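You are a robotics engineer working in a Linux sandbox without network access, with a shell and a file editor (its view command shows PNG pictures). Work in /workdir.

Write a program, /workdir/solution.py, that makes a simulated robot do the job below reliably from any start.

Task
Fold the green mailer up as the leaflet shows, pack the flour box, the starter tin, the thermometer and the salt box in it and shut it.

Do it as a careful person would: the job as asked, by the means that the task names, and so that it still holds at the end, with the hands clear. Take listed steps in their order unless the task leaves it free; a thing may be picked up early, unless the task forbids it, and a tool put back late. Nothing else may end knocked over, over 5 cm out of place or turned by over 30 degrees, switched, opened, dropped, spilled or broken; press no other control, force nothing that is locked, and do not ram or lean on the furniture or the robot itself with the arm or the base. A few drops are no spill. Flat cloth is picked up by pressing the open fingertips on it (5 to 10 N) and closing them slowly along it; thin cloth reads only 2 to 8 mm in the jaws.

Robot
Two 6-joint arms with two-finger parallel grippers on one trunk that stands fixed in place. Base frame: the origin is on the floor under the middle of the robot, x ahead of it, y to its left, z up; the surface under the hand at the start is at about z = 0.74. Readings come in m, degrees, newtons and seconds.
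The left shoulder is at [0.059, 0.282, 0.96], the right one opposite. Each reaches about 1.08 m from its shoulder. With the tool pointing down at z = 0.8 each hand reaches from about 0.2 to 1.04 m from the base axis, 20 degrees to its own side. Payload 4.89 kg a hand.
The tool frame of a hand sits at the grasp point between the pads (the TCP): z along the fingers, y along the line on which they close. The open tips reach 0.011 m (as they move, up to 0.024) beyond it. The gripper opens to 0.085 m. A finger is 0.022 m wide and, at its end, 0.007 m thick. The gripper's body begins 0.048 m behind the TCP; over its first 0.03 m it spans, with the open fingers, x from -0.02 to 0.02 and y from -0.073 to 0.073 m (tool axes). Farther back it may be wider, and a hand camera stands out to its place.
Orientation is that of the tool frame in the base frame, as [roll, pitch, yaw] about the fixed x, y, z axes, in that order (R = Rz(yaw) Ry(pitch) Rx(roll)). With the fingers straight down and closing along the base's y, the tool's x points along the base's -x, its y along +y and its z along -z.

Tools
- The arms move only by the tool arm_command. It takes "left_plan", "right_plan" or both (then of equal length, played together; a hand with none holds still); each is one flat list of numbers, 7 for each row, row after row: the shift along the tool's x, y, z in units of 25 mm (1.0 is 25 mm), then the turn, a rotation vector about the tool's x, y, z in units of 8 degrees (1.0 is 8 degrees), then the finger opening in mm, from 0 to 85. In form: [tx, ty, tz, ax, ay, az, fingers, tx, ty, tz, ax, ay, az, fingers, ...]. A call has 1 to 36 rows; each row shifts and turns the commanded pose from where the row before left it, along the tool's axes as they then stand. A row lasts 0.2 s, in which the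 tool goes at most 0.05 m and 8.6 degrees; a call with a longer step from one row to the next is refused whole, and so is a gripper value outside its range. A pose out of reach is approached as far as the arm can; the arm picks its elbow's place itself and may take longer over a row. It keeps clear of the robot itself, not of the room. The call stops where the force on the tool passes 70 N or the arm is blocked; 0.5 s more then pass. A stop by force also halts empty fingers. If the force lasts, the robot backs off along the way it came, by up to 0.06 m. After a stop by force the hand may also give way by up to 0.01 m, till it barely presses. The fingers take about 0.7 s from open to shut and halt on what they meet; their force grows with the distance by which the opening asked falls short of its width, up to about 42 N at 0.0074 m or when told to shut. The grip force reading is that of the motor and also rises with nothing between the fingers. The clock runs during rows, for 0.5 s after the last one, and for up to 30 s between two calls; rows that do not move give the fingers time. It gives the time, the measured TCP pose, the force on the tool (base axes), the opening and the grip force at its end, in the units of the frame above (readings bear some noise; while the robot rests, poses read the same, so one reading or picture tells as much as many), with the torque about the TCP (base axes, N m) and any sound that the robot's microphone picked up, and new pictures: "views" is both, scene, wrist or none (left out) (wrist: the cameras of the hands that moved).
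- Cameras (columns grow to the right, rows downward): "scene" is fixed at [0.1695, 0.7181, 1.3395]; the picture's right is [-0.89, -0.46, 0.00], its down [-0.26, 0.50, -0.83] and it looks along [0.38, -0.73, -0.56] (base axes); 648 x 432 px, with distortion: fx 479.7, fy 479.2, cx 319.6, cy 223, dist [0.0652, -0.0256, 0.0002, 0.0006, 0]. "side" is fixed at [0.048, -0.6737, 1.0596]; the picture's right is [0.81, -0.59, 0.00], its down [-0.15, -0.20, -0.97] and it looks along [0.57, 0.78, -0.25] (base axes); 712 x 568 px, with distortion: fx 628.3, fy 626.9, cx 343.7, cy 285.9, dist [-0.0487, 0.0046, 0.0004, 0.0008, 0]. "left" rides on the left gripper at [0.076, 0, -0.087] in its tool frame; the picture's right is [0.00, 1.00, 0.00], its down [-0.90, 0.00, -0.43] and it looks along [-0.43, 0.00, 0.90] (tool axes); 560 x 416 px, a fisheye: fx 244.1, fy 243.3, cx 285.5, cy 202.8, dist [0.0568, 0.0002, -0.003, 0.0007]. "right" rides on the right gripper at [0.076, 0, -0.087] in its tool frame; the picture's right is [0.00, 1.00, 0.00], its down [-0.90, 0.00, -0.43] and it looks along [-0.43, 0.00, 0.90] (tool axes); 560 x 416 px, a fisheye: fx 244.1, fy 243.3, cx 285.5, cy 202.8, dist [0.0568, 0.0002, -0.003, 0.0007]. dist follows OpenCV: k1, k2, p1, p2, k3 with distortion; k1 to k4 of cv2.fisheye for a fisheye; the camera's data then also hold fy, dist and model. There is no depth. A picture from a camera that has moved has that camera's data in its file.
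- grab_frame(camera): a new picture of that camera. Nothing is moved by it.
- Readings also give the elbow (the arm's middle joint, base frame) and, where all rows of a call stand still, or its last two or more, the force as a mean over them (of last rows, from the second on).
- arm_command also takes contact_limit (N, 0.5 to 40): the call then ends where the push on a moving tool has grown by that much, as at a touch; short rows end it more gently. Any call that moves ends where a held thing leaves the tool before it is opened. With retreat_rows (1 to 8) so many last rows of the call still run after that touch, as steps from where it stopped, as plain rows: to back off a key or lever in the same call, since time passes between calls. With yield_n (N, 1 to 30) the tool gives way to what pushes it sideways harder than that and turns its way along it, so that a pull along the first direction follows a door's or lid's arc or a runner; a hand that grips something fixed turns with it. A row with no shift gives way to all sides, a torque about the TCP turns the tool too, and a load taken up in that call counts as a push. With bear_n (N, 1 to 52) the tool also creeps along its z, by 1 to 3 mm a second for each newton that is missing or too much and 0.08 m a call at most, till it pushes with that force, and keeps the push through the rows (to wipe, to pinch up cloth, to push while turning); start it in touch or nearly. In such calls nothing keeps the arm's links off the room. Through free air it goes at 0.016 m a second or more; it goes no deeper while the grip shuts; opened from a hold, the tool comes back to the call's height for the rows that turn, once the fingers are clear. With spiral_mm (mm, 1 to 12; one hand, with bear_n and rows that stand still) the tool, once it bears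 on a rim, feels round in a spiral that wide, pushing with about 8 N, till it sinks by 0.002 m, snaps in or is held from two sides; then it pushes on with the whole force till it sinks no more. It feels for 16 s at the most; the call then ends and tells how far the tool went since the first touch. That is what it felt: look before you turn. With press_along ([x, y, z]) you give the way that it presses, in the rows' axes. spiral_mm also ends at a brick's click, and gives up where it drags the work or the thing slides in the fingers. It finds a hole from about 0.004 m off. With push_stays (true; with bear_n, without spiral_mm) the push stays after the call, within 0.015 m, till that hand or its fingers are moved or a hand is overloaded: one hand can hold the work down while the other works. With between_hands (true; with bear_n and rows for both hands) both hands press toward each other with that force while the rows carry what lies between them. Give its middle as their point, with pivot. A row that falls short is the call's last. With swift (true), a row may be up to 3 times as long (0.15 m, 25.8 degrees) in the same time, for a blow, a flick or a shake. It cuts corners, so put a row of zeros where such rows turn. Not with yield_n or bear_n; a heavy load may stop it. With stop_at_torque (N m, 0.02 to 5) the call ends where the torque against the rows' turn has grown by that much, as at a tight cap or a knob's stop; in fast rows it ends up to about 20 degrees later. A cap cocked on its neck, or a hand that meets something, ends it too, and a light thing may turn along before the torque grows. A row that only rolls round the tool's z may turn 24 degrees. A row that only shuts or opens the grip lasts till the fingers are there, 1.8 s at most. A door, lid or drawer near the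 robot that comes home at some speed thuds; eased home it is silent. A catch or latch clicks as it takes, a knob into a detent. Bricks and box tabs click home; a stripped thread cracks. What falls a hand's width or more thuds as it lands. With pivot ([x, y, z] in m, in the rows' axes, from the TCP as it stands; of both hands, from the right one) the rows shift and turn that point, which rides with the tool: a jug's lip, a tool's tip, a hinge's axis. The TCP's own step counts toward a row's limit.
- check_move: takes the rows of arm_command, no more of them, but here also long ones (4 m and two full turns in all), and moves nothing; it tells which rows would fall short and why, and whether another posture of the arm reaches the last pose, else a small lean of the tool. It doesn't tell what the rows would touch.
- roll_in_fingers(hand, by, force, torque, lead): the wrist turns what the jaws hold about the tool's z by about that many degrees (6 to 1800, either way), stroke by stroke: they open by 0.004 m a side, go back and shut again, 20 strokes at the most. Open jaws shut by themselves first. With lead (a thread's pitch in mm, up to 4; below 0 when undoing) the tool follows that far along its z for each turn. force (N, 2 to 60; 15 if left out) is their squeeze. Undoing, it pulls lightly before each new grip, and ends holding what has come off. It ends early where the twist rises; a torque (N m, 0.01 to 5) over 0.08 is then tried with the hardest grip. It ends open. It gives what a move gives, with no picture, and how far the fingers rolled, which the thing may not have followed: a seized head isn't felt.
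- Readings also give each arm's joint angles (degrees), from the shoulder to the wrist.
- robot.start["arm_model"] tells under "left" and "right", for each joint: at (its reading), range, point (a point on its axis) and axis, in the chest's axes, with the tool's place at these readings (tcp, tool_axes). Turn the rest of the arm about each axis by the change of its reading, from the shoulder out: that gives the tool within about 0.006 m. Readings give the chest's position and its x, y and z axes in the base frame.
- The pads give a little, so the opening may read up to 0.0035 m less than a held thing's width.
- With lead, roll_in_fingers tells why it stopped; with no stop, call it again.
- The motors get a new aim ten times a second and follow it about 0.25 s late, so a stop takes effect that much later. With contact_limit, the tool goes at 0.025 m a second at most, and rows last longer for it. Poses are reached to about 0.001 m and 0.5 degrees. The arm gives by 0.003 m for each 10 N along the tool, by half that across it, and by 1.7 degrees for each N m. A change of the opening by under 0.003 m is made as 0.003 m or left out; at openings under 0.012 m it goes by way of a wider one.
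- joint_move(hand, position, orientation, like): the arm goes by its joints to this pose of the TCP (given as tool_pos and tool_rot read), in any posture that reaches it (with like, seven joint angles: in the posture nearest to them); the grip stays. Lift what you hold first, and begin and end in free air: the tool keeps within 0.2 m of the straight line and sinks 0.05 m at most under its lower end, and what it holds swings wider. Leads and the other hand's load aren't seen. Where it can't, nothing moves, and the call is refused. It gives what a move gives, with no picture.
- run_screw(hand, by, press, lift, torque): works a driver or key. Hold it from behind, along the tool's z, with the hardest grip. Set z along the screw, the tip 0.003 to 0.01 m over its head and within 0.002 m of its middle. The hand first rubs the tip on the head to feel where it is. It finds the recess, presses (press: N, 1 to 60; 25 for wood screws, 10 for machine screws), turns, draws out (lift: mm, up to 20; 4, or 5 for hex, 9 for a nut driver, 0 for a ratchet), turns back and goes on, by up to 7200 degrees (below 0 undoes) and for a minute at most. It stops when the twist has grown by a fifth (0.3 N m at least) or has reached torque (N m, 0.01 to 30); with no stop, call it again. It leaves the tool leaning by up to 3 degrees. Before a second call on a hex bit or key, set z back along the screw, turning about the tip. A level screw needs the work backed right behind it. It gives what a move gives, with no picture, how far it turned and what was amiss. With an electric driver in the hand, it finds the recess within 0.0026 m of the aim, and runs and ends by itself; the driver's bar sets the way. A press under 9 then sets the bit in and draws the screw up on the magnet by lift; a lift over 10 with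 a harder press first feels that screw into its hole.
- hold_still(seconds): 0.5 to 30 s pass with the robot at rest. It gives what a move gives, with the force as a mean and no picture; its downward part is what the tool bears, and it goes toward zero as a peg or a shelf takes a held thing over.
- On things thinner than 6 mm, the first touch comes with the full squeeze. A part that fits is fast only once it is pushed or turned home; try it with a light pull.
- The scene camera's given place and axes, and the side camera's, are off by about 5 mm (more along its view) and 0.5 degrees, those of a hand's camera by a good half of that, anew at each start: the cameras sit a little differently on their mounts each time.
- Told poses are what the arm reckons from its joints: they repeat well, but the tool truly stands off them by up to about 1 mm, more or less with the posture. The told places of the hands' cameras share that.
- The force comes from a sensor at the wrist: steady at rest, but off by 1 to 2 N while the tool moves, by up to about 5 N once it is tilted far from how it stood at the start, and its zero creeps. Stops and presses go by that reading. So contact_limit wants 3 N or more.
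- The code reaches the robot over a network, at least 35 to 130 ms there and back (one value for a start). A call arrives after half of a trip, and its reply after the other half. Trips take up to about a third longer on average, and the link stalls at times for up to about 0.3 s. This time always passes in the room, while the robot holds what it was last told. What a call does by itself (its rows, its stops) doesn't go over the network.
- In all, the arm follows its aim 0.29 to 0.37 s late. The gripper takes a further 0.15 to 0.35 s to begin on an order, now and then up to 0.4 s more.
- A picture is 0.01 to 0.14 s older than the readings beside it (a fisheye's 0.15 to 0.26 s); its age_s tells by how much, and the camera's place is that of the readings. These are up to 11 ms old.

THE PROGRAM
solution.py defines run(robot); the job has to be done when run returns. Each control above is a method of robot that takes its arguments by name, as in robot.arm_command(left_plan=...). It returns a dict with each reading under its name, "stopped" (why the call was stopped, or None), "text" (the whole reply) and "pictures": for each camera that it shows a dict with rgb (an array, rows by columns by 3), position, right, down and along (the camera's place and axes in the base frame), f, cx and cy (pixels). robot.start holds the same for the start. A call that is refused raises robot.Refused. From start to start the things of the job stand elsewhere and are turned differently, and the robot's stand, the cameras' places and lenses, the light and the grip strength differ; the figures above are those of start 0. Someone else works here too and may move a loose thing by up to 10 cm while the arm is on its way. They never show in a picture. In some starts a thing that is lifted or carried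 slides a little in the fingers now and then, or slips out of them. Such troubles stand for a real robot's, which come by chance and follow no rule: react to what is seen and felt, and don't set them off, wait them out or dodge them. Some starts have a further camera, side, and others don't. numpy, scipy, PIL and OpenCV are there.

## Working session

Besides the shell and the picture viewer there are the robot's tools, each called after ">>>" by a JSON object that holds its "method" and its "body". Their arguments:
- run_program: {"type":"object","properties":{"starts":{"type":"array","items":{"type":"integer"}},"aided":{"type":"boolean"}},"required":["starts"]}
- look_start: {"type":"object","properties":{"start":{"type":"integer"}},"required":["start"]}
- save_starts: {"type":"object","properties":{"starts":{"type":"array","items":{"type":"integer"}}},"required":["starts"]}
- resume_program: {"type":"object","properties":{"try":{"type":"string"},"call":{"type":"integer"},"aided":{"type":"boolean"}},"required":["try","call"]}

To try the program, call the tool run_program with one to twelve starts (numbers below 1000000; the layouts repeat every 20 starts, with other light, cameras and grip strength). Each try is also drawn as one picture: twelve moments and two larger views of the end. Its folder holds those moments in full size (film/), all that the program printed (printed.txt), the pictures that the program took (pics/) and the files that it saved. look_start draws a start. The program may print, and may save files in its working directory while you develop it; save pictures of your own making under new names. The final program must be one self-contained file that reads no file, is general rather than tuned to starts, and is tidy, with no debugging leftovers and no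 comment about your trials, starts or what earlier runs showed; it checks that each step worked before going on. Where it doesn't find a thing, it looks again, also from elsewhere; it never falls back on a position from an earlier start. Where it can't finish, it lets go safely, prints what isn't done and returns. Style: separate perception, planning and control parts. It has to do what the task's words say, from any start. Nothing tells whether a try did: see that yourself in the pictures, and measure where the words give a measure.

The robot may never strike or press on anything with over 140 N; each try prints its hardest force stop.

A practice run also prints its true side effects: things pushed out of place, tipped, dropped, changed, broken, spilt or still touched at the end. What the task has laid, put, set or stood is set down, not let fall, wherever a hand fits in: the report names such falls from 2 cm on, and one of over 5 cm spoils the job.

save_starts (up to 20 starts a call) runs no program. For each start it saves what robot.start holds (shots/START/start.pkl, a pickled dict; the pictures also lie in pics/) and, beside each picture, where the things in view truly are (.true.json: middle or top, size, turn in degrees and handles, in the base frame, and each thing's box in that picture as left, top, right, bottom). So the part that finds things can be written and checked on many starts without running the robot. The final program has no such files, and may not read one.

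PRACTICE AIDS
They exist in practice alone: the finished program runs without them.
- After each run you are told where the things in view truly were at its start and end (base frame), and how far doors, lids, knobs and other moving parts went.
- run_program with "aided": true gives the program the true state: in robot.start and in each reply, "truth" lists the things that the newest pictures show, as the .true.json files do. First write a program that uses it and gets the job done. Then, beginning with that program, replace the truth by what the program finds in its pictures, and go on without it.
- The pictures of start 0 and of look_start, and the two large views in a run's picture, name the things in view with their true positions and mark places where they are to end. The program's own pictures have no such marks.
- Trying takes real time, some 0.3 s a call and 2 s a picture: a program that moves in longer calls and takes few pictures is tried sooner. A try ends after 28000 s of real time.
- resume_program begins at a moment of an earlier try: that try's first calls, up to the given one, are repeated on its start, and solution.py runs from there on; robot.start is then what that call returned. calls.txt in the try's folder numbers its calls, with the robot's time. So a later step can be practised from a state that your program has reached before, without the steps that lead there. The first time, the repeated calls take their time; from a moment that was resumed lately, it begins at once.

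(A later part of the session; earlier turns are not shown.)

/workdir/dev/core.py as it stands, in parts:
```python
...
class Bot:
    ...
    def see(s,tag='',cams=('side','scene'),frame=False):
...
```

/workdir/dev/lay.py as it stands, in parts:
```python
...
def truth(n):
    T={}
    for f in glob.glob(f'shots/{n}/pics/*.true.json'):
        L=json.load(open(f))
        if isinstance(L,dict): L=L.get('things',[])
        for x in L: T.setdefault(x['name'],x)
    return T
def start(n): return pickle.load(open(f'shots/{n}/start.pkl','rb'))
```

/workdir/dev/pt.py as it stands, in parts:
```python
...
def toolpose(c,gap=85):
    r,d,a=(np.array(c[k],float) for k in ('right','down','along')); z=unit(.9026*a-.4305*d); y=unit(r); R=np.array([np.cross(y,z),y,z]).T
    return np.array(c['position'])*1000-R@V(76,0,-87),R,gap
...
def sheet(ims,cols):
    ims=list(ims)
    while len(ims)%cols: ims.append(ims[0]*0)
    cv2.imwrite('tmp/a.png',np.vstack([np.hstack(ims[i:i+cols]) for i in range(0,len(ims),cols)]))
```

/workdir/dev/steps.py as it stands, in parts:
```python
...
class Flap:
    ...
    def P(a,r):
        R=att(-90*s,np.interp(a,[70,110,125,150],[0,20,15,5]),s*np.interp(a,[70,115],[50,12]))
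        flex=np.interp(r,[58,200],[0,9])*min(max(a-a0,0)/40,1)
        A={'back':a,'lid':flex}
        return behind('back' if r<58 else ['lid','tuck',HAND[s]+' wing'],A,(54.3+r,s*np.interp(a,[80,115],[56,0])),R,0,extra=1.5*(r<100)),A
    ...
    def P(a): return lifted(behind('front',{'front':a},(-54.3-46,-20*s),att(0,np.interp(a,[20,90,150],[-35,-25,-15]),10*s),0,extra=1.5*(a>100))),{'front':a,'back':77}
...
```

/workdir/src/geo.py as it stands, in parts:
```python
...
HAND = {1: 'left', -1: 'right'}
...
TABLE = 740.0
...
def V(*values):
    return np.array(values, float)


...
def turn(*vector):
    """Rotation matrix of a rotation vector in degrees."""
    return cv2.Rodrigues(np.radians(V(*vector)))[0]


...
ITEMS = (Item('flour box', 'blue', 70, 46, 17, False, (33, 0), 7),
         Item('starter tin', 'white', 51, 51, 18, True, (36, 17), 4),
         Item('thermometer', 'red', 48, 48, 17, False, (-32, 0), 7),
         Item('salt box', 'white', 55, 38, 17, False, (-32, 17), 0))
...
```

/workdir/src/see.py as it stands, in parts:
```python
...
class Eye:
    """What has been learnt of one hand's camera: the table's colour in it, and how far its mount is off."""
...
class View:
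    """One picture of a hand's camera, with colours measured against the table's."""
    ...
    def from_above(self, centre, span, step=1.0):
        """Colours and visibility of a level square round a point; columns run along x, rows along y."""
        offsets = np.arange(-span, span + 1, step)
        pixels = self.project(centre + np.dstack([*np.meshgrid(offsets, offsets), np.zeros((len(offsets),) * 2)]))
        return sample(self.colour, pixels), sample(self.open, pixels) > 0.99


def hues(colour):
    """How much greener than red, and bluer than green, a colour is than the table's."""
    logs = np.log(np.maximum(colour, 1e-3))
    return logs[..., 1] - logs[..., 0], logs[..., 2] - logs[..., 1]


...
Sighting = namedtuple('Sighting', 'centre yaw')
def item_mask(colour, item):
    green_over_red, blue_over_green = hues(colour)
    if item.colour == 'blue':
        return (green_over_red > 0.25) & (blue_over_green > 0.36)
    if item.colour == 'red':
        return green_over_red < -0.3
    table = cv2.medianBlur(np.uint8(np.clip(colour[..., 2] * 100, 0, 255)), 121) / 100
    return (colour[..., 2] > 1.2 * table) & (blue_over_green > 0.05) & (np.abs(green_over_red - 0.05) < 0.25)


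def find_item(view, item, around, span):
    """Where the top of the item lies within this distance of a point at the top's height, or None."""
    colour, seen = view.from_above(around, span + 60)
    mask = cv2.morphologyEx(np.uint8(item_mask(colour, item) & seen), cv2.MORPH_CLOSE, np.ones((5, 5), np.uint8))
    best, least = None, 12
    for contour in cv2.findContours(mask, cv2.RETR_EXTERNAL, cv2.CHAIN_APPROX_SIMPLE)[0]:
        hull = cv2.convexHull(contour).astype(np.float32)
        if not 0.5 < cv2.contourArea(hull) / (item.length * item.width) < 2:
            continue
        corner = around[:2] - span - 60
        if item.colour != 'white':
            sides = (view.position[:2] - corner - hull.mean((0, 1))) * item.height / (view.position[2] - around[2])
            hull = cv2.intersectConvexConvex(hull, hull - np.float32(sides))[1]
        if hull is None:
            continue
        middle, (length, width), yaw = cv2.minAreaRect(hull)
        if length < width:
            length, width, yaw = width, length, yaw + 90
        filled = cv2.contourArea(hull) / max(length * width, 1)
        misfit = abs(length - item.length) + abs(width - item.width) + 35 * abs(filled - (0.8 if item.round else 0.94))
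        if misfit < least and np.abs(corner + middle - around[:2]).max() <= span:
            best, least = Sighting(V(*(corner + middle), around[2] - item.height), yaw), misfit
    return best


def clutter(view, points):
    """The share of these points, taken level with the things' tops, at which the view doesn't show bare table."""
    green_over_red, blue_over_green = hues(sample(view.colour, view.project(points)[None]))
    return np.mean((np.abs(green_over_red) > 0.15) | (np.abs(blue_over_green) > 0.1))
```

```bash
cd /workdir && cat dev/core.py; cat dev/m.py; cat dev/pt.py; cat tmp/t.py
```

```text
np.set_printoptions(precision=1, suppress=True, linewidth=170)
att=attitude; at=tip_at
def up(P,dz): return shifted(P,z=dz)
SHORT={'front wall':'F','back wall':'B','lid':'L','tuck flap':'T','left front ear':'lfe','left back ear':'lbe','right front ear':'rfe','right back ear':'rbe','left outer wall':'lo','left wall top':'lt','left inner wall':'li','right outer wall':'ro','right wall top':'rt','right inner wall':'ri','left lid wing':'lw','right lid wing':'rw'}
class Fail(Exception): pass
class Bot:
    def __init__(s,robot):
        s.r=robot; s.last=robot.start; s.n=0
        s.o=V(0,0,740); s.Z=np.eye(3)
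        s.grip={h:float(np.clip(robot.start[h+'_opening']*1000,0,85)) for h in HANDS}
        s.cmd={h:s.world(h) for h in HANDS}; s.truth={}; s.staying=None; s.A={}; s.dz={h:.3 for h in HANDS}
    def call(s,name,**k):
        s.n+=1; rep=getattr(s.r,name)(**k)
        for t in rep.get('truth',[]) or []: s.truth[t['name']]=t
        if 'left_tool_pos' in rep: s.last=rep
        return rep
    def world(s,h): return np.array(s.last[h+'_tool_pos'])*1000,Rot.from_euler('xyz',s.last[h+'_tool_rot'],degrees=True).as_matrix()
    def loc(s,P): return s.Z.T@(P[0]-s.o),s.Z.T@P[1]
    def pose(s,h): return (*s.loc(s.world(h)),s.grip[h])
    def aim(s,h): return (*s.loc(s.cmd[h]),s.grip[h])
    def force(s,h): return s.Z.T@np.array(s.last[h+'_contact_force'])
    def rows(s,h,poses):
        p,R=s.cmd[h]; out=[]
        for q,Q,g in poses:
            out+=list(R.T@(q-p)/25)+list(Rot.from_matrix(R.T@Q).as_rotvec(degrees=True)/8)+[float(g)]
            p,R=q,Q
        s.cmd[h]=(p,R)
        return [float(x) for x in out]
    def go(s,W,step=40,turn=8,**kw):
        W={h:(w if isinstance(w,list) else [w]) for h,w in W.items()}
        cur={h:s.cmd[h] for h in W}; seq={h:[] for h in W}
        for i in range(max(len(w) for w in W.values())):
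            T={}
            for h,w in W.items():
                p,R,g=w[min(i,len(w)-1)]; p=s.o+s.Z@p; R=s.Z@R; s.grip[h]=g
                T[h]=(p,R,Rot.from_matrix(cur[h][1].T@R).as_rotvec())
            n=max(1,max(int(np.ceil(max(np.linalg.norm(T[h][0]-cur[h][0])/step,np.degrees(np.linalg.norm(T[h][2]))/turn))) for h in W))
            for h in W:
                for k in range(1,n+1):
                    seq[h].append((cur[h][0]+(T[h][0]-cur[h][0])*k/n,cur[h][1]@Rot.from_rotvec(T[h][2]*k/n).as_matrix(),s.grip[h]))
                cur[h]=T[h][:2]
        a=0
        while a<len(next(iter(seq.values()))):
            want=dict(s.cmd)
            s.call('arm_command',**{h+'_plan':s.rows(h,seq[h][a:a+36]) for h in seq},**kw)
            extra=[l for l in s.last['text'].split('\n') if not l.startswith(('left_','right_','chest','time_s','left joints','right joints','stopped','stops so far'))]
            if extra: print(f'[{s.n}] NOTE',[e[:300] for e in extra])
            if 'out of reach' in s.last['text']: raise Fail('reach')
            why=s.last['stopped']
            if why:
                s.cmd={h:s.world(h) for h in HANDS}
                if 'left the tool' in why:
                    row=int(why.split('row ')[1].split()[0]); print(f'[{s.n}]',why); a+=row-1; n=len(next(iter(seq.values())))
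                    for h in HANDS:
                        if h!=s.staying: seq.setdefault(h,[(*want[h],s.grip[h])]*n)
                    for h in seq:
                        p,R=s.cmd[h]; q,Q,g=seq[h][a]; w=Rot.from_matrix(R.T@Q).as_rotvec()
                        seq[h]=[(p+(q-p)*k/3,R@Rot.from_rotvec(w*k/3).as_matrix(),g) for k in (1,2)]+seq[h][a:]
                    a=0; continue
                if 'contact_limit' not in kw: print(f'[{s.n}] STOPPED',why[:150]); raise Fail('stop')
                break
            a+=36
        for h in W:
            e=np.linalg.norm(s.world(h)[0]-s.cmd[h][0])
            if e>5+.5*np.linalg.norm(s.force(h)): print('OFF',h,s.world(h)[0]-s.cmd[h][0],s.force(h))
        return s.last
    def sync(s): s.rest(); s.cmd={h:s.world(h) for h in HANDS}
    def rest(s,t=.5): s.call('hold_still',seconds=t)
    def grab(s,cam): return s.call('grab_frame',camera=cam)['pictures'][cam]
    def brief(s,h,tag=''):
        print(' ',tag,h[0],'p',s.pose(h)[0],'err',s.pose(h)[0]-s.aim(h)[0],'F',s.force(h),f"g {s.last[h+'_opening']*1000:.1f}")
    def see(s,tag='',cams=('side','scene'),frame=False):
        s.truth={}
        for c in cams: s.grab(c)
        T=s.truth; m=T.get('green mailer')
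        A={v:T['green mailer '+k]['now'] for k,v in SHORT.items() if 'green mailer '+k in T}; s.A.update(A)
        txt=''
        if m:
            piv={'front wall':(-54.3,0),'back wall':(54.3,0),'left outer wall':(0,94),'right outer wall':(0,-94)}
            P=[(V(0,0),m['centre'])]+[(V(*q),T['green mailer '+k]['pivot']) for k,q in piv.items() if 'green mailer '+k in T]
            a=np.array([complex(*p[0]) for p in P]); w=np.array([complex(*p[1][:2])*1000 for p in P])
            y0=np.exp(1j*np.radians(m['yaw']+90)); y0*=np.sign(y0.real); r=np.sum((w-w.mean())*np.conj(a-a.mean()))+y0*12000; r/=abs(r)
            o=(w-a*r).mean(); o=V(o.real,o.imag,740); Z=turn(0,0,np.degrees(np.angle(r)))
            txt=f"| d {(s.Z.T@(o-s.o))[:2]} {Rot.from_matrix(s.Z.T@Z).as_rotvec(degrees=True)[2]:.1f} z {m['centre'][2]} tilt {m['tilt']}"
            if frame: s.o,s.Z=o,Z
        print(f'[{s.n}] t{s.last["time_s"]:.0f} {tag}:',' '.join(f'{k}={v:.{int(abs(v)<10)}f}' for k,v in A.items() if abs(v)>1.5 or k in 'FBL'),txt)
        return A
def run(robot):
    b=Bot(robot)
    try: main(b)
    except Fail as e: print('FAIL',e); b.see('fail')
def main(b):
    b.grip={'left':0,'right':36}
    b.see('start',frame=True)
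    shut(b,1)
import sys,glob,json,time; sys.path.insert(0,'dev'); import cam,lay
exec(open('src/geo.py').read()+open('src/see.py').read())
HANDS=('left','right')
np.set_printoptions(precision=2,suppress=True,linewidth=160)
def toolpose(c,gap=85):
    r,d,a=(np.array(c[k],float) for k in ('right','down','along')); z=unit(.9026*a-.4305*d); y=unit(r); R=np.array([np.cross(y,z),y,z]).T
    return np.array(c['position'])*1000-R@V(76,0,-87),R,gap
def overlay(view,m,k=1):
    im=cv2.resize(view.picture['rgb'][...,::-1],None,fx=k,fy=k,interpolation=cv2.INTER_CUBIC).copy()
    im[cv2.resize(np.uint8(~view.open),None,fx=k,fy=k)>0,0]=120
    pa,fl,no,px,_=silhouette_edges(view,m,4); q=view.project(m.carry(BORDER[0],view.visible_border(m)))
    for p in q: cv2.circle(im,tuple(np.int32((p+.5)*k)),0,(255,255,255),1)
    e=np.sum((view.project(m.carry(pa,fl))-px)*no,1)
    for p,x in zip(px,e): cv2.circle(im,tuple(np.int32((p+.5)*k)),1,(0,255,255) if abs(x)<.7 else (0,0,255) if x>0 else (255,0,255),-1)
    return im
def sheet(ims,cols):
    ims=list(ims)
    while len(ims)%cols: ims.append(ims[0]*0)
    cv2.imwrite('tmp/a.png',np.vstack([np.hstack(ims[i:i+cols]) for i in range(0,len(ims),cols)]))
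exec(open('dev/pt.py').read())
t0=time.time()
for n in range(20):
    s=lay.start(n); T=lay.truth(n); P={k:s['pictures'][h] for k,h in HAND.items()}
    Vs={k:View(p,Eye(p),toolpose(p)) for k,p in P.items()}
    m=Mailer(560,0,0); search(list(Vs.values()),m,240,60); q=fit(list(Vs.values()),m); t=T['green mailer']
    out=f"{n:2d} q {q:.2f} err {m.origin[:2]-V(*t['centre'][:2])*1000} {m.place['yaw']-((t['yaw']+180)%180-90):.1f} |"
    for it in ITEMS:
        k=int(np.sign(it.place[0])); f=find_item(Vs[k],it,V(600,k*300,TABLE+it.height),300); t=T[it.name]; per=90 if it.length==it.width else 180
        out+=' none |' if f is None else f" {np.round(f.centre[:2]-V(*t['centre'][:2])*1000).astype(int)} {0 if it.round else (f.yaw-t['yaw']+per/2)%per-per/2:.0f} |"
    print(out)
print(time.time()-t0)
```

```bash
cd /workdir && python3 tmp/t.py; cat dev/lay.py; cat dev/fake.py; cat dev/clr.py; cat dev/kin.py
```

```text
 0 q 0.70 err [-1.11 -5.24] -0.3 | [-3 -4] 0 | [-2  0] 0 | [ 1 -3] -0 | [ 4 -2] -0 |
 1 q 0.62 err [-2.54 -2.29] -0.5 | none | [0 0] 0 | [-2 -3] 0 | none |
 2 q 0.71 err [-0.21 -1.93] 0.3 | none | [-2  0] 0 | none | [ 3 -2] -1 |
 3 q 0.74 err [ 2.12 -3.19] -0.0 | none | [ 2 -2] 0 | [3 1] -0 | [2 0] -0 |
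 4 q 0.67 err [-4.09  4.5 ] -0.3 | none | [ 1 -3] 0 | none | [-4 -3] 1 |
 5 q 0.59 err [-2.76  2.44] -0.4 | none | [ 4 -4] 0 | none | [-4  2] 0 |
 6 q 0.61 err [ 0.96 -1.87] 0.2 | [-3 -1] 1 | [-3 -1] 0 | none | [1 1] -1 |
 7 q 0.94 err [-4.16 -0.91] -0.4 | none | [-6  1] 0 | none | [-1 -5] 0 |
 8 q 0.74 err [-0.23 -0.71] -0.1 | [-1 -1] -0 | [-1 -2] 0 | none | [2 0] 0 |
 9 q 0.63 err [-2.04 -3.25] -0.7 | none | [ 2 -2] 0 | none | [-6 -3] 1 |
10 q 0.90 err [-0.63 -3.22] -0.1 | none | [ 0 -2] 0 | none | [-2 -7] 0 |
11 q 0.83 err [-3.29 -5.87] -0.1 | none | none | none | [-1 -3] 0 |
12 q 0.61 err [-0.61 -0.24] -0.9 | none | [3 0] 0 | none | [-3  0] -1 |
13 q 0.66 err [-3.59 -2.98] 0.1 | [-1 -3] 0 | none | [-3 -1] -0 | none |
14 q 0.94 err [3.49 0.57] -0.5 | [3 1] 1 | [ 4 -1] 0 | [-1 -3] -1 | [ 1 -4] 0 |
15 q 0.58 err [ 5.9  -4.36] -0.0 | [ 1 -2] -1 | [-6 -3] 0 | [ 3 -5] -1 | [ 3 -6] 0 |
16 q 0.86 err [4.88 1.42] 0.3 | none | none | none | none |
17 q 0.45 err [ 0.04 -2.2 ] 0.1 | [ 2 -6] 1 | [-6  2] 0 | none | [ 0 -1] -0 |
18 q 0.75 err [-1.41  1.39] 0.0 | none | [0 1] 0 | none | [-4 -2] -0 |
19 q 0.55 err [ 1.53 -0.92] -0.8 | [ 2 -1] 0 | none | none | [-4  1] 0 |
9.596376657485962
import json,glob,pickle,numpy as np
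def truth(n):
    T={}
    for f in glob.glob(f'shots/{n}/pics/*.true.json'):
        L=json.load(open(f))
        if isinstance(L,dict): L=L.get('things',[])
        for x in L: T.setdefault(x['name'],x)
    return T
def start(n): return pickle.load(open(f'shots/{n}/start.pkl','rb'))
"""dry run of solution.py against a kinematic stand-in: reports IK margins and step sizes"""
import sys,importlib; sys.path.insert(0,'dev'); sys.path.insert(0,'.')
import numpy as np, lay, solution as S
from scipy.spatial.transform import Rotation as Rot
class Fake:
    class Refused(Exception): pass
    def __init__(s,n):
        s.start=lay.start(n); s.T=[t for t in lay.truth(n).values() if 'now' not in t]; s.arm={h:S.Arm(s.start,h) for h in S.HANDS}
        s.q={h:s.arm[h].zero for h in S.HANDS}; s.t=0; s.n=0; s.bad=[]
        s.P={h:(np.array(s.start[h+'_tool_pos'])*1000,Rot.from_euler('xyz',s.start[h+'_tool_rot'],degrees=True).as_matrix()) for h in S.HANDS}; s.g={h:85 for h in S.HANDS}
    def rep(s):
        s.n+=1; r=dict(text='time_s',stopped=None,time_s=s.t,truth=s.T,pictures=s.start['pictures'] | {'side':None})
        for h in S.HANDS: r.update({h+'_tool_pos':s.P[h][0]/1000,h+'_tool_rot':Rot.from_matrix(s.P[h][1]).as_euler('xyz',degrees=True),h+'_contact_force':[0,0,0],h+'_opening':s.g[h]/1000,h+'_gripper_force':0})
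        return r
    def arm_command(s,**k):
        for h in S.HANDS:
            for i,r in enumerate(np.reshape(k.get(h+'_plan',[]),(-1,7))):
                p,R=s.P[h]; s.P[h]=(p+R@r[:3]*25,R@S.turn(*r[3:6]*8)); s.g[h]=r[6]
                q=s.arm[h].solve(*s.P[h],s.q[h])
                if s.arm[h].margin(q)<4: s.bad.append((s.n+1,h[0]))
                z=S.hand_points((*s.P[h],r[6]))[:,2].min()-740
                if z<-3 and not (-17<z<-9) and 'contact_limit' not in k and len(k[h+'_plan'])>60: s.bad.append((s.n+1,h[0]+'z',int(z)))
                if q is not None: s.q[h]=q
        s.t+=.5+.2*max(len(k.get(h+'_plan',[])) for h in S.HANDS)/7
        return s.rep()
    def hold_still(s,seconds): s.t+=seconds; return s.rep()
    def grab_frame(s,camera): return s.rep()
if __name__=='__main__':
    import io,contextlib
    for n in (map(int,sys.argv[1:]) if sys.argv[1:] else range(20)):
        f=Fake(n); o=io.StringIO()
        with contextlib.redirect_stdout(o): S.run(f)
        if len(sys.argv)==2: print('\n'.join(l[:60] for l in o.getvalue().split('\n') if l.startswith(('[','FAIL'))))
        print(n,f't={f.t:.0f}',sorted(set(f.bad)))
import sys; sys.path.insert(0,'.')
from solution import *
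import solution as S
from scipy.spatial import cKDTree
def cloud(name):
    P=np.array(PANELS[name][3],float); lo,hi=P.min(0),P.max(0)
    g=np.stack(np.meshgrid(np.arange(lo[0],hi[0],2.),np.arange(lo[1],hi[1],2.)),-1).reshape(-1,2)
    g=np.vstack([g[within(P,g)],outline_points(P,1.5)]); return np.c_[g,np.full(len(g),1.5)]
C={n:cloud(n) for n in PANELS}
def dense(pose):
    p,R,gap=pose; out=[]
    for s in (1,-1):
        f=finger_points(gap,s); out+=[f*V(k,1,1) for k in (1,.75,.5,.25)]
    return p+np.vstack(out+[BODY])@R.T
def clear(pose,A,lim=15):
    H=dense(pose); T=cKDTree(H); out={}
    for n in PANELS:
        d=T.query(on_panel(n,A,C[n]),distance_upper_bound=lim+2)[0].min()-1.5
        if d<lim: out[n]=round(float(d),1)
    out['z']=round(float(H[:,2].min()),1); return out
def draw(items,name='tmp/a.png',span=300):
    ims=[]
    for poses,A in items:
        row=[]
        for ax in ((0,2),(1,2),(0,1)):
            im=np.full((330,420,3),255,np.uint8); k=420/(2*span)
            oy=300 if ax[1]==2 else 165
            f=lambda P:np.c_[(P[:,ax[0]]-(40 if ax[0]==0 else 0))*k+210,oy-P[:,ax[1]]*k].round().astype(np.int32)
            if ax[1]==2: cv2.line(im,(0,oy),(420,oy),(120,120,120),1)
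            for n in PANELS:
                P=np.array(PANELS[n][3],float); cv2.polylines(im,[f(on_panel(n,A,np.c_[P,np.full(len(P),1.5)]))],True,(0,140,0),1,cv2.LINE_AA)
            for pose,c in zip(poses,((200,0,0),(0,0,200))):
                for q in f(hand_points(pose)): cv2.circle(im,tuple(map(int,q)),0,c,1)
            row.append(im)
        ims.append(np.hstack(row))
    cv2.imwrite(name,np.vstack(ims))
class Arm:
    """Kinematics of one arm in the base frame, from the robot's own model."""

    def __init__(self, start, hand):
        model = start['arm_model'][hand]
        chest, axes = V(*start['chest position']) * 1000, np.array(start['chest axes'])
        used = [i for i, axis in enumerate(model['axis']) if np.any(axis)]
        self.used = used
        self.zero = np.array(model['at'])[used]
        self.range = np.array(model['range'])[used]
        self.points = chest + np.array(model['point'])[used] * 1000 @ axes
        self.axes = np.array(model['axis'])[used] @ axes
        self.tcp, self.tool = chest + V(*model['tcp']) * 1000 @ axes, (np.array(model['tool_axes']) @ axes).T

    def forward(self, joints):
        """TCP, tool rotation, and each joint's point and axis."""
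        R, t, points, axes = np.eye(3), np.zeros(3), [], []
        for point, axis, angle in zip(self.points, self.axes, joints - self.zero):
            points.append(R @ point + t)
            axes.append(R @ axis)
            step = turn(*(axis * angle))
            R, t = R @ step, t + R @ (point - step @ point)
        return R @ self.tcp + t, R @ self.tool, np.array(points), np.array(axes)

    def solve(self, p, R, joints):
        """Joint angles near `joints` that reach the pose, or None."""
        joints = np.array(joints, float)
        for _ in range(60):
            q, Q, points, axes = self.forward(joints)
            error = np.r_[p - q, 300 * cv2.Rodrigues(R @ Q.T)[0].ravel()]
            if np.linalg.norm(error) < 1:
                return joints
            J = np.vstack([np.cross(axes, q - points).T, 300 * axes.T])
            step = np.degrees(np.linalg.solve(J.T @ J + 25 * np.eye(6), J.T @ error))
            joints += step * min(1, 15 / np.abs(step).max())
        return None

    def margin(self, joints):
        """Degrees left to the nearest joint limit."""
        return -1 if joints is None else min((joints - self.range[:, 0]).min(), (self.range[:, 1] - joints).min())
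```

View /workdir/start0/pics/000_left.png

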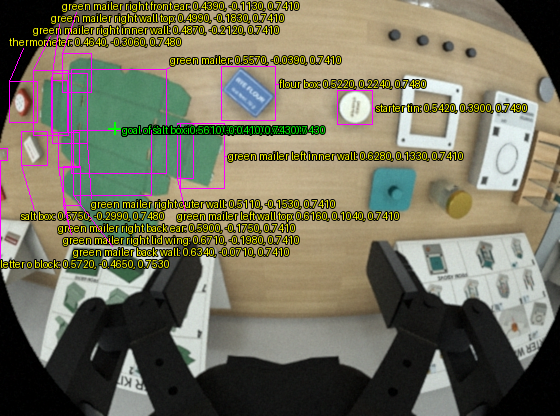

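```bash
cd /workdir && cat > tmp/t2.py <<'E'
exec(open('dev/pt.py').read())
ims=[]
for n in range(20):
    s=lay.start(n); T=lay.truth(n); P={k:s['pictures'][h] for k,h in HAND.items()}
    Vs={k:View(p,Eye(p),toolpose(p)) for k,p in P.items()}
    row=[]
    for it in (ITEMS[0],ITEMS[2]):
        k=int(np.sign(it.place[0])); c=V(*T[it.name]['centre'])*1000; c[2]=TABLE+it.height
        col,seen=Vs[k].from_above(c,70)
        mk=item_mask(col,it)&seen
        a=np.uint8(np.clip(col*Vs[k].eye.table_colour,0,255))[...,::-1]
        row+=[a,np.dstack([np.uint8(mk)*255,np.uint8(mk)*255,np.uint8(seen)*128])]
    ims.append(np.hstack(row))
sheet(ims,3)
E
python3 tmp/t2.py
```

```text
(no output)
```

View /workdir/tmp/a.png

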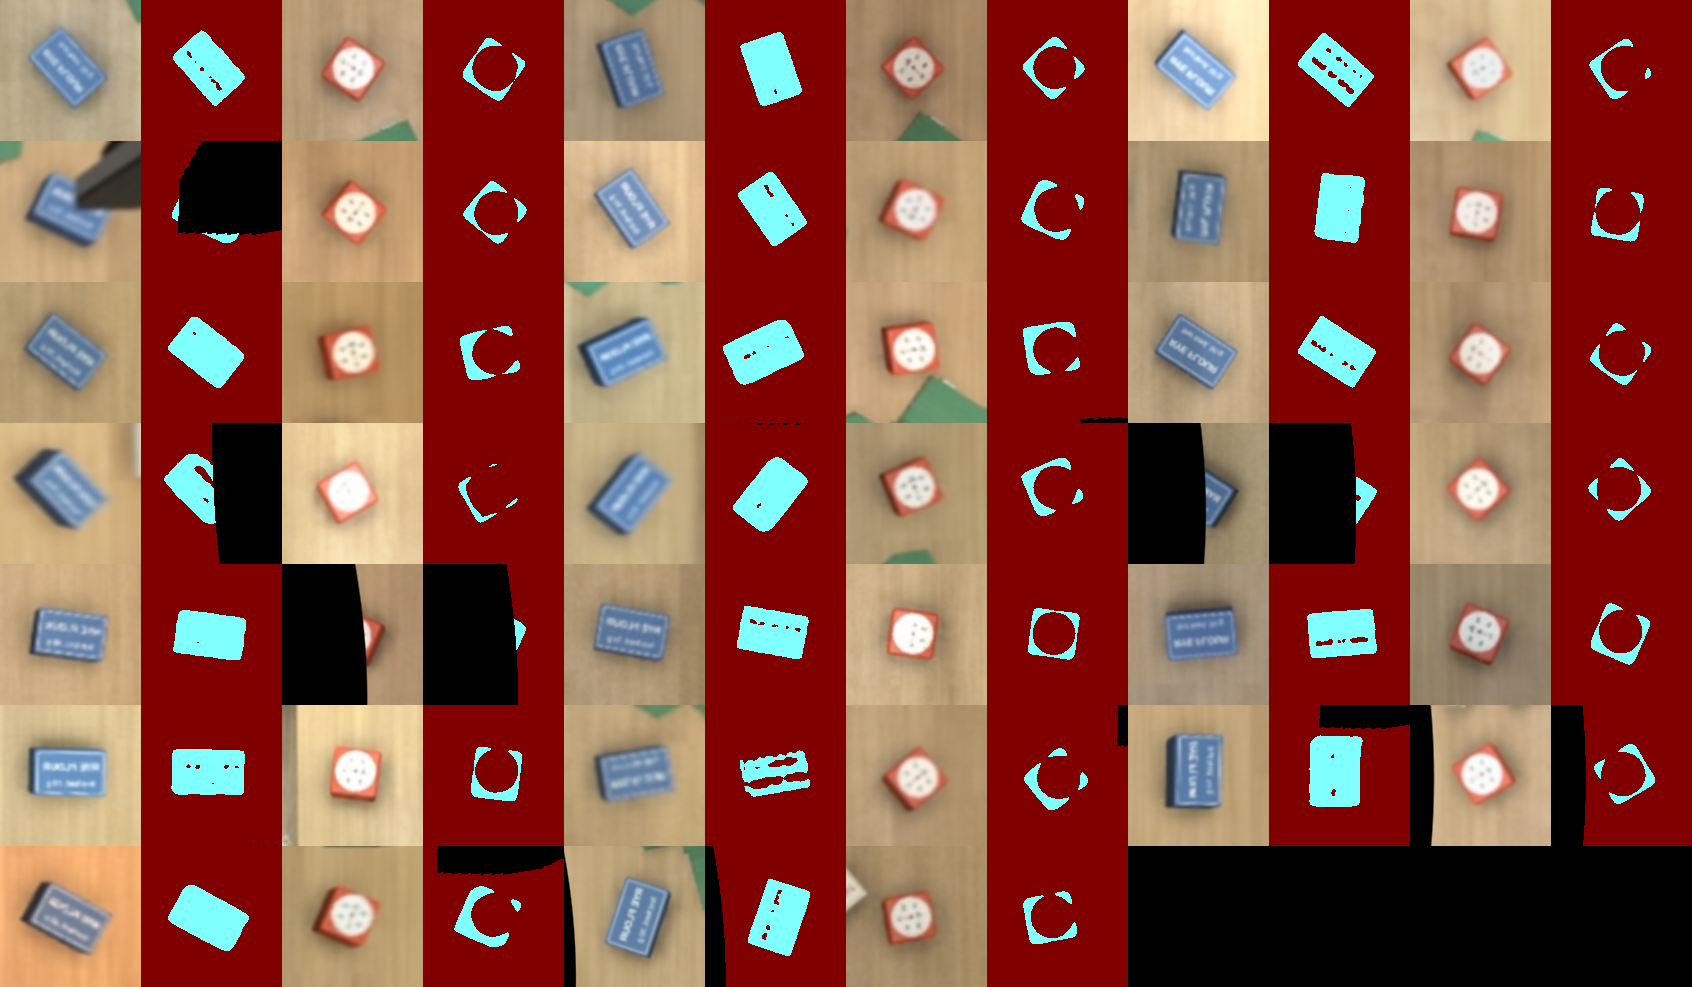

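```bash
cd /workdir && python3 - <<'E'
s=open('src/see.py').read()
a=s.index('def find_item'); b=s.index('def clutter')
s=s[:a]+'''def patches(mask):
    """Convex hulls of the mask's patches, each alone and joined with its close neighbours."""
    for bridge in (5, 25):
        count, labels, boxes, _ = cv2.connectedComponentsWithStats(cv2.dilate(mask, np.ones((bridge, bridge), np.uint8)))
        for label, (x, y, width, height, _) in list(enumerate(boxes))[1:count]:
            window = np.s_[y:y + height, x:x + width]
            yield cv2.convexHull(cv2.findNonZero(mask[window] * (labels[window] == label))) + np.int32((x, y))


def find_item(view, item, around, span):
    """Where the item stands, if its top lies within this distance of a point at the top's height; else None."""
    colour, seen = view.from_above(around, span + 60)
    mask = cv2.morphologyEx(np.uint8(item_mask(colour, item) & seen), cv2.MORPH_OPEN, np.ones((2, 2), np.uint8))
    best, least = None, 12
    for hull in patches(mask):
        middle, (length, width), yaw = cv2.minAreaRect(hull)
        filled = cv2.contourArea(hull) / max(length * width, 1)
        middle = around[:2] - span - 60 + middle
        if item.colour != 'white':
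            flank = (view.position[:2] - middle) * item.height / (view.position[2] - around[2])
            middle -= flank / 2
            length, width = (length, width) - np.abs(flank @ turn(0, 0, yaw)[:2, :2])
        if length < width:
            length, width, yaw = width, length, yaw + 90
        misfit = abs(length - item.length) + abs(width - item.width) + 35 * abs(filled - (0.8 if item.round else 0.94))
        if misfit < least and np.abs(middle - around[:2]).max() <= span:
            best, least = Sighting(V(*middle, around[2] - item.height), yaw), misfit
            DBG.append((item.name, round(length, 1), round(width, 1), round(filled, 2), round(misfit, 1)))
    return best


'''+s[b:]
open('src/see.py','w').write(s)
E
sed -i 's/^HANDS=.*/HANDS=("left","right"); DBG=[]/' dev/pt.py; echo "
for it in ITEMS: print(it.name,[d[1:] for d in DBG if d[0]==it.name])" >> tmp/t.py; python3 tmp/t.py | sed 's/np.float64//g'
```

```text
 0 q 0.70 err [-1.11 -5.24] -0.3 | [-2 -3] 0 | [-1  0] 0 | [ 2 -2] -0 | [ 5 -1] -0 |
 1 q 0.62 err [-2.54 -2.29] -0.5 | none | [2 1] 0 | [-1 -2] 0 | none |
 2 q 0.71 err [-0.21 -1.93] 0.3 | none | [0 1] 0 | [ 4 -1] -0 | [ 4 -1] -1 |
 3 q 0.74 err [ 2.12 -3.19] -0.0 | none | [ 4 -1] 0 | [4 2] 1 | [3 1] -0 |
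 4 q 0.67 err [-4.09  4.5 ] -0.3 | none | [ 2 -2] 0 | [ 1 -1] 1 | [-3 -2] 1 |
 5 q 0.59 err [-2.76  2.44] -0.4 | none | [ 5 -2] 0 | [-2  2] 0 | [-3  3] 0 |
 6 q 0.61 err [ 0.96 -1.87] 0.2 | [-2  0] 1 | [-2  0] 0 | [3 1] 0 | [2 2] -1 |
 7 q 0.94 err [-4.16 -0.91] -0.4 | none | [-5  2] 0 | [-1 -2] -0 | [ 0 -4] 0 |
 8 q 0.74 err [-0.23 -0.71] -0.1 | [0 0] -0 | [ 0 -1] 0 | [1 2] -0 | [3 1] 0 |
 9 q 0.63 err [-2.04 -3.25] -0.7 | none | [3 0] 0 | none | [-5 -2] 1 |
10 q 0.90 err [-0.63 -3.22] -0.1 | none | [2 0] 0 | [ 0 -5] 0 | [-1 -6] 0 |
11 q 0.83 err [-3.29 -5.87] -0.1 | none | none | [-2 -3] 0 | [ 0 -2] 0 |
12 q 0.61 err [-0.61 -0.24] -0.9 | none | [4 0] 0 | none | [-2  1] -1 |
13 q 0.66 err [-3.59 -2.98] 0.1 | [ 0 -2] 0 | none | [-2  0] -0 | none |
14 q 0.94 err [3.49 0.57] -0.5 | [4 2] 1 | [4 0] 0 | [ 0 -2] -1 | [ 2 -3] 0 |
15 q 0.58 err [ 5.9  -4.36] -0.0 | [ 2 -1] -1 | [-6 -2] 0 | [ 4 -4] -1 | [ 4 -5] 0 |
16 q 0.86 err [4.88 1.42] 0.3 | none | none | [3 3] -0 | none |
17 q 0.45 err [ 0.04 -2.2 ] 0.1 | [ 3 -5] -1 | [-4  2] 0 | [2 0] 0 | [1 0] -0 |
18 q 0.75 err [-1.41  1.39] 0.0 | none | [0 2] 0 | [ 2 -1] 1 | [-3 -1] -0 |
19 q 0.55 err [ 1.53 -0.92] -0.8 | [3 0] 0 | none | [-4  1] -0 | [-3  2] 0 |
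10.887774229049683
flour box [((65.4), (42.0), 0.97, (9.8)), ((64.6), (41.4), 0.97, (11.1)), ((65.3), (42.7), 0.99, (9.7)), ((64.9), (41.1), 0.98, (11.3)), ((66.4), (40.6), 0.98, (10.3)), ((64.2), (42.5), 0.98, (10.5)), ((65.8), (41.6), 0.96, (9.1)), ((66.9), (42.3), 0.98, (8.1))]
starter tin [(51.0, 50.0, 0.8, 1.1), (50.0, 49.0, 0.8, 3.1), (49.0, 48.0, 0.8, 5.1), (51.0, 50.0, 0.79, 1.3), (49.5, 48.8, 0.8, 3.7), (50.0, 49.0, 0.79, 3.3), (50.9, 50.9, 0.79, 0.4), (50.0, 48.0, 0.8, 4.1), (50.0, 48.0, 0.79, 4.3), (49.0, 48.0, 0.81, 5.3), (51.0, 49.0, 0.8, 2.1), (49.0, 49.0, 0.8, 4.0), (51.0, 48.0, 0.81, 3.4), (50.0, 49.0, 0.82, 3.7), (51.0, 51.0, 0.8, 0.0), (50.0, 49.0, 0.8, 3.1)]
thermometer [((47.9), (46.1), 0.77, (7.8)), ((47.9), (46.1), 0.97, (3.0)), ((45.3), (45.1), 0.78, (11.3)), ((45.3), (45.1), 0.96, (6.5)), ((43.9), (41.7), 0.97, (11.3)), ((46.5), (45.2), 0.76, (10.5)), ((46.4), (45.5), 0.97, (5.1)), ((45.2), (43.3), 0.96, (8.2)), ((46.1), (44.2), 0.97, (6.8)), ((47.1), (42.4), 0.96, (7.3)), ((45.2), (43.7), 0.96, (7.8)), ((46.9), (45.6), 0.97, (4.6)), ((44.4), (43.0), 0.97, (9.5)), ((46.9), (45.7), 0.97, (4.6)), ((46.3), (45.7), 0.98, (5.3)), ((47.0), (44.5), 0.97, (5.5)), ((46.3), (43.3), 0.97, (7.4)), ((46.3), (42.2), 0.96, (8.3)), ((45.5), (44.4), 0.97, (7.1)), ((44.2), (43.1), 0.95, (9.2)), ((45.6), (43.4), 0.96, (7.8))]
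salt box [(56.5, 39.9, 0.98, 4.7), (55.0, 37.7, 0.98, 1.7), (56.0, 39.1, 0.98, 3.6), (57.1, 40.2, 0.98, 5.6), (55.8, 39.1, 0.98, 3.3), (57.6, 41.2, 0.96, 6.3), (56.6, 40.5, 0.98, 5.5), (57.3, 40.6, 0.96, 5.7), (56.5, 38.7, 0.98, 3.4), (58.2, 42.6, 0.95, 8.0), (57.5, 40.8, 0.96, 6.2), (55.2, 39.0, 0.98, 2.6), (56.3, 39.1, 0.97, 3.3), (56.6, 40.2, 0.97, 5.0), (58.6, 41.2, 0.96, 7.4), (55.7, 38.6, 0.99, 3.0), (54.9, 38.4, 0.97, 1.7)]
```

```bash
cd /workdir && cat > tmp/t2.py <<'E'
exec(open('dev/pt.py').read())
for n in range(20):
    s=lay.start(n); T=lay.truth(n); P={k:s['pictures'][h] for k,h in HAND.items()}
    Vs={k:View(p,Eye(p),toolpose(p)) for k,p in P.items()}
    out=f'{n} '
    for it in ITEMS:
        k=int(np.sign(it.place[0])); c=V(*T[it.name]['centre'])*1000; c[2]=TABLE+it.height
        col,seen=Vs[k].from_above(c,70)
        mk=item_mask(col,it)&seen
        g,b=hues(col)
        if mk.sum()>100: out+=f'| {np.median(g[mk]):.2f} {np.median(b[mk]):.2f} {np.median(col[...,1][mk]):.2f} '
        else: out+='| -            '
    print(out)
for it in ITEMS: print(T[it.name])
E
python3 tmp/t2.py
```

```text
0 | 0.35 0.47 0.85 | 0.12 0.16 1.42 | -0.41 0.04 0.65 | 0.10 0.21 1.43 
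1 | 0.35 0.48 0.87 | 0.14 0.16 1.45 | -0.49 -0.02 0.59 | 0.11 0.20 1.32 
2 | 0.33 0.45 0.82 | 0.12 0.22 1.16 | -0.39 0.02 0.66 | 0.12 0.24 1.30 
3 | 0.36 0.48 0.55 | 0.15 0.19 1.42 | -0.44 0.01 0.65 | 0.14 0.23 1.41 
4 | 0.34 0.46 0.88 | 0.16 0.19 1.38 | -0.46 -0.02 0.62 | 0.11 0.21 1.36 
5 | 0.36 0.48 0.85 | 0.13 0.16 1.48 | -0.41 0.03 0.65 | 0.11 0.22 1.48 
6 | 0.35 0.49 0.86 | 0.14 0.16 1.48 | -0.51 -0.05 0.62 | 0.11 0.21 1.46 
7 | 0.38 0.49 0.89 | 0.08 0.18 1.50 | -0.51 -0.03 0.64 | 0.13 0.20 1.48 
8 | 0.35 0.48 0.82 | 0.14 0.18 1.52 | -0.39 0.04 0.62 | 0.10 0.21 1.40 
9 | 0.31 0.40 1.18 | 0.09 0.18 1.77 | -0.37 0.02 0.68 | 0.13 0.24 1.26 
10 | 0.35 0.47 0.88 | 0.10 0.16 1.49 | -0.47 -0.01 0.67 | 0.10 0.23 1.56 
11 | 0.35 0.48 0.75 | -            | -0.42 0.05 0.70 | 0.09 0.19 1.41 
12 | 0.36 0.47 0.86 | 0.15 0.18 1.44 | -0.56 -0.06 0.44 | 0.11 0.20 1.42 
13 | 0.35 0.48 0.88 | -            | -0.44 0.01 0.61 | 0.13 0.23 1.40 
14 | 0.35 0.48 0.80 | 0.10 0.13 1.46 | -0.47 0.03 0.64 | 0.09 0.19 1.43 
15 | 0.37 0.47 0.80 | 0.11 0.25 1.28 | -0.47 -0.03 0.62 | 0.11 0.24 1.28 
16 | 0.33 0.40 1.21 | 0.07 0.07 2.01 | -0.47 -0.09 0.98 | 0.07 0.10 2.05 
17 | 0.40 0.50 0.80 | 0.15 0.17 1.42 | -0.41 0.02 0.70 | 0.12 0.22 1.39 
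18 | 0.36 0.49 0.89 | 0.26 0.16 1.48 | -0.57 -0.10 0.64 | 0.08 0.18 1.64 
19 | 0.36 0.50 0.84 | 0.13 0.17 1.38 | -0.46 0.02 0.63 | 0.10 0.21 1.37 
{'name': 'flour box', 'centre': [0.435, 0.333, 0.748], 'size': [0.07, 0.046, 0.017], 'yaw': 108.0, 'tilt': 0, 'foot_top_z': [0.74, 0.757], 'box': [149, 303, 204, 333]}
{'name': 'starter tin', 'centre': [0.75, 0.279, 0.749], 'size': [0.051, 0.051, 0.018], 'yaw': 108.0, 'tilt': 0, 'foot_top_z': [0.74, 0.758], 'box': [347, 271, 377, 291]}
{'name': 'thermometer', 'centre': [0.598, -0.178, 0.748], 'size': [0.048, 0.048, 0.017], 'yaw': 80.0, 'tilt': 0, 'foot_top_z': [0.74, 0.757], 'box': [485, 411, 546, 454]}
{'name': 'salt box', 'centre': [0.52, -0.199, 0.748], 'size': [0.055, 0.038, 0.017], 'yaw': -40.0, 'tilt': 0, 'foot_top_z': [0.74, 0.757], 'box': [452, 450, 513, 487]}
```

```bash
cd /workdir && python3 - <<'E'
s=open('src/see.py').read()
s=s.replace("(green_over_red > 0.25) & (blue_over_green > 0.36)","(green_over_red > 0.18) & (blue_over_green > 0.27)")
s=s.replace("return green_over_red < -0.3","return green_over_red < -0.22")
s=s.replace("mask = cv2.morphologyEx(np.uint8(item_mask(colour, item) & seen), cv2.MORPH_OPEN, np.ones((2, 2), np.uint8))","mask = cv2.medianBlur(np.uint8(item_mask(colour, item) & seen), 3)")
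open('src/see.py','w').write(s)
E
python3 tmp/t.py | sed 's/np.float64//g' | cut -c1-700
```

```text
 0 q 0.70 err [-1.11 -5.24] -0.3 | [-3 -4] 0 | [-2  0] 0 | [ 1 -3] -0 | [ 4 -2] -0 |
 1 q 0.62 err [-2.54 -2.29] -0.5 | [ 0 -1] 0 | [0 0] 0 | [-2 -3] 0 | none |
 2 q 0.71 err [-0.21 -1.93] 0.3 | [-2  2] 0 | [-2  0] 0 | [ 3 -2] 0 | [ 3 -2] -1 |
 3 q 0.74 err [ 2.12 -3.19] -0.0 | none | [ 2 -2] 0 | [3 1] 1 | [2 0] -0 |
 4 q 0.67 err [-4.09  4.5 ] -0.3 | [-1 -3] -1 | [ 1 -3] 0 | [ 0 -2] -0 | [-4 -3] 1 |
 5 q 0.59 err [-2.76  2.44] -0.4 | [ 3 -2] 0 | [ 4 -4] 0 | [-3  1] 1 | [-4  2] 0 |
 6 q 0.61 err [ 0.96 -1.87] 0.2 | [-3 -1] 0 | [-3 -1] 0 | [2 0] 0 | [1 1] -1 |
 7 q 0.94 err [-4.16 -0.91] -0.4 | [-5  1] -0 | [-6  1] 0 | [-1 -3] -0 | [-1 -5] 0 |
 8 q 0.74 err [-0.23 -0.71] -0.1 | [-1 -1] 0 | [-1 -1] 0 | [0 1] -0 | [2 0] 0 |
 9 q 0.63 err [-2.04 -3.25] -0.7 | none | [ 2 -2] 0 | [-4 -3] 0 | [-6 -3] 1 |
10 q 0.90 err [-0.63 -3.22] -0.1 | none | [ 0 -2] 0 | [-1 -6] 0 | [-2 -7] 0 |
11 q 0.83 err [-3.29 -5.87] -0.1 | none | none | [-3 -5] 0 | [-1 -3] 0 |
12 q 0.61 err [-0.61 -0.24] -0.9 | [ 3 -1] -1 | [4 0] 0 | none | [-3  0] -1 |
13 q 0.66 err [-3.59 -2.98] 0.1 | [-1 -3] 0 | none | [-3 -1] -0 | none |
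14 q 0.94 err [3.49 0.57] -0.5 | [3 2] 1 | [ 4 -1] 0 | [-1 -3] -1 | [ 1 -4] 0 |
15 q 0.58 err [ 5.9  -4.36] -0.0 | [ 1 -2] -1 | [-6 -3] 0 | [ 3 -5] -1 | [ 3 -6] 0 |
16 q 0.86 err [4.88 1.42] 0.3 | none | none | [2 2] -1 | none |
17 q 0.45 err [ 0.04 -2.2 ] 0.1 | [ 2 -6] 1 | [-6  2] 0 | [ 1 -1] -0 | [ 0 -1] -0 |
18 q 0.75 err [-1.41  1.39] 0.0 | [3 2] 1 | [0 1] 0 | [ 1 -2] 0 | [-4 -2] -0 |
19 q 0.55 err [ 1.53 -0.92] -0.8 | [ 2 -1] 1 | none | [-5  0] -0 | [-4  1] -1 |
11.69820237159729
flour box [((68.0), (44.6), 0.97, (4.5)), ((66.4), (40.9), 0.98, (10.1)), ((65.5), (43.9), 0.98, (8.0)), ((65.8), (42.1), 0.98, (9.4)), ((65.7), (41.3), 0.97, (10.1)), ((67.2), (43.5), 0.98, (6.6)), ((63.8), (41.4), 0.97, (11.7)), ((67.5), (44.2), 0.99, (5.9)), ((64.0), (42.5), 0.97, (10.7)), ((67.1), (43.3), 0.98, (7.0)), ((68.8), (42.6), 0.98, (6.0)), ((65.2), (44.6), 0.98, (7.7)), ((68.4), (42.6), 0.95, (5.5)), ((63.4), (42.2), 0.96, (11.3)), ((68.7), (43.6), 0.98, (5.2))]
starter tin [(51.0, 50.0, 0.8, 1.0), (50.0, 49.0, 0.8, 3.1), (49.0, 48.0, 0.79, 5.2), (51.0, 50.0, 0.79, 1.3), (49.5, 48.8, 0.8, 3.7), (50.0, 49.0, 0.79, 3.3), (50.9, 50.9, 0.79, 0.4), (50.0, 48.0, 0.8, 4.1), (49.5, 48.1, 0.8, 4.5), (49.0, 48.0, 0.81, 5.3), (51.0, 49.0, 0.8, 2.1), (49.0, 49.0, 0.8, 4.0), (51.0, 48.0, 0.81, 3.4), (50.0, 49.0, 0.82, 3.7), (51.0, 51.0, 0.8, 0.0), (50.0, 49.0, 0.8, 3.1)]
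thermometer [((49.1), (47.4), 0.97, (2.7)), ((46.8), (46.4), 0.96, (3.6)), ((46.3), (43.2), 0.96, (7.3)), ((47.8), (46.8), 0.96, (2.3)), ((47.2), (45.0), 0.75, (10.6)), ((47.1), (45.1), 0.96, (4.3)), ((47.5), (45.6), 0.96, (3.7)), ((49.0), (44.6), 0.96, (5.0)), ((46.3), (45.1), 0.78, (10.1)), ((46.7), (44.9), 0.96, (5.3)), ((48.6), (47.2), 0.97, (2.3)), ((45.9), (43.9), 0.77, (12.0)), ((45.8), (44.0), 0.97, (7.0)), ((46.2), (44.7), 0.76, (11.3)), ((46.2), (44.7), 0.96, (5.9)), ((48.4), (47.2), 0.79, (6.4)), ((48.4), (47.2), 0.97, (2.2)), ((47.2), (46.8), 0.97, (3.1)), ((48.1), (46.0), 0.97, (3.3)), ((47.5), (44.6), 0.97, (4.9)), ((47.9), (44.1), 0.96, (4.6)), ((46.9), (46.0), 0.78, (8.8)), (
salt box [(56.5, 39.9, 0.98, 4.7), (55.0, 37.7, 0.98, 1.7), (56.0, 39.1, 0.98, 3.6), (57.1, 40.2, 0.98, 5.6), (55.8, 39.1, 0.98, 3.3), (57.6, 41.2, 0.96, 6.3), (56.6, 40.5, 0.98, 5.5), (57.3, 40.6, 0.96, 5.7), (56.5, 38.7, 0.98, 3.4), (58.2, 42.6, 0.94, 7.8), (57.5, 40.8, 0.96, 6.2), (55.2, 39.0, 0.98, 2.6), (56.3, 39.1, 0.96, 3.3), (56.6, 40.2, 0.97, 5.0), (58.6, 41.2, 0.96, 7.4), (55.7, 38.6, 0.99, 3.0), (54.9, 38.4, 0.97, 1.7)]
```

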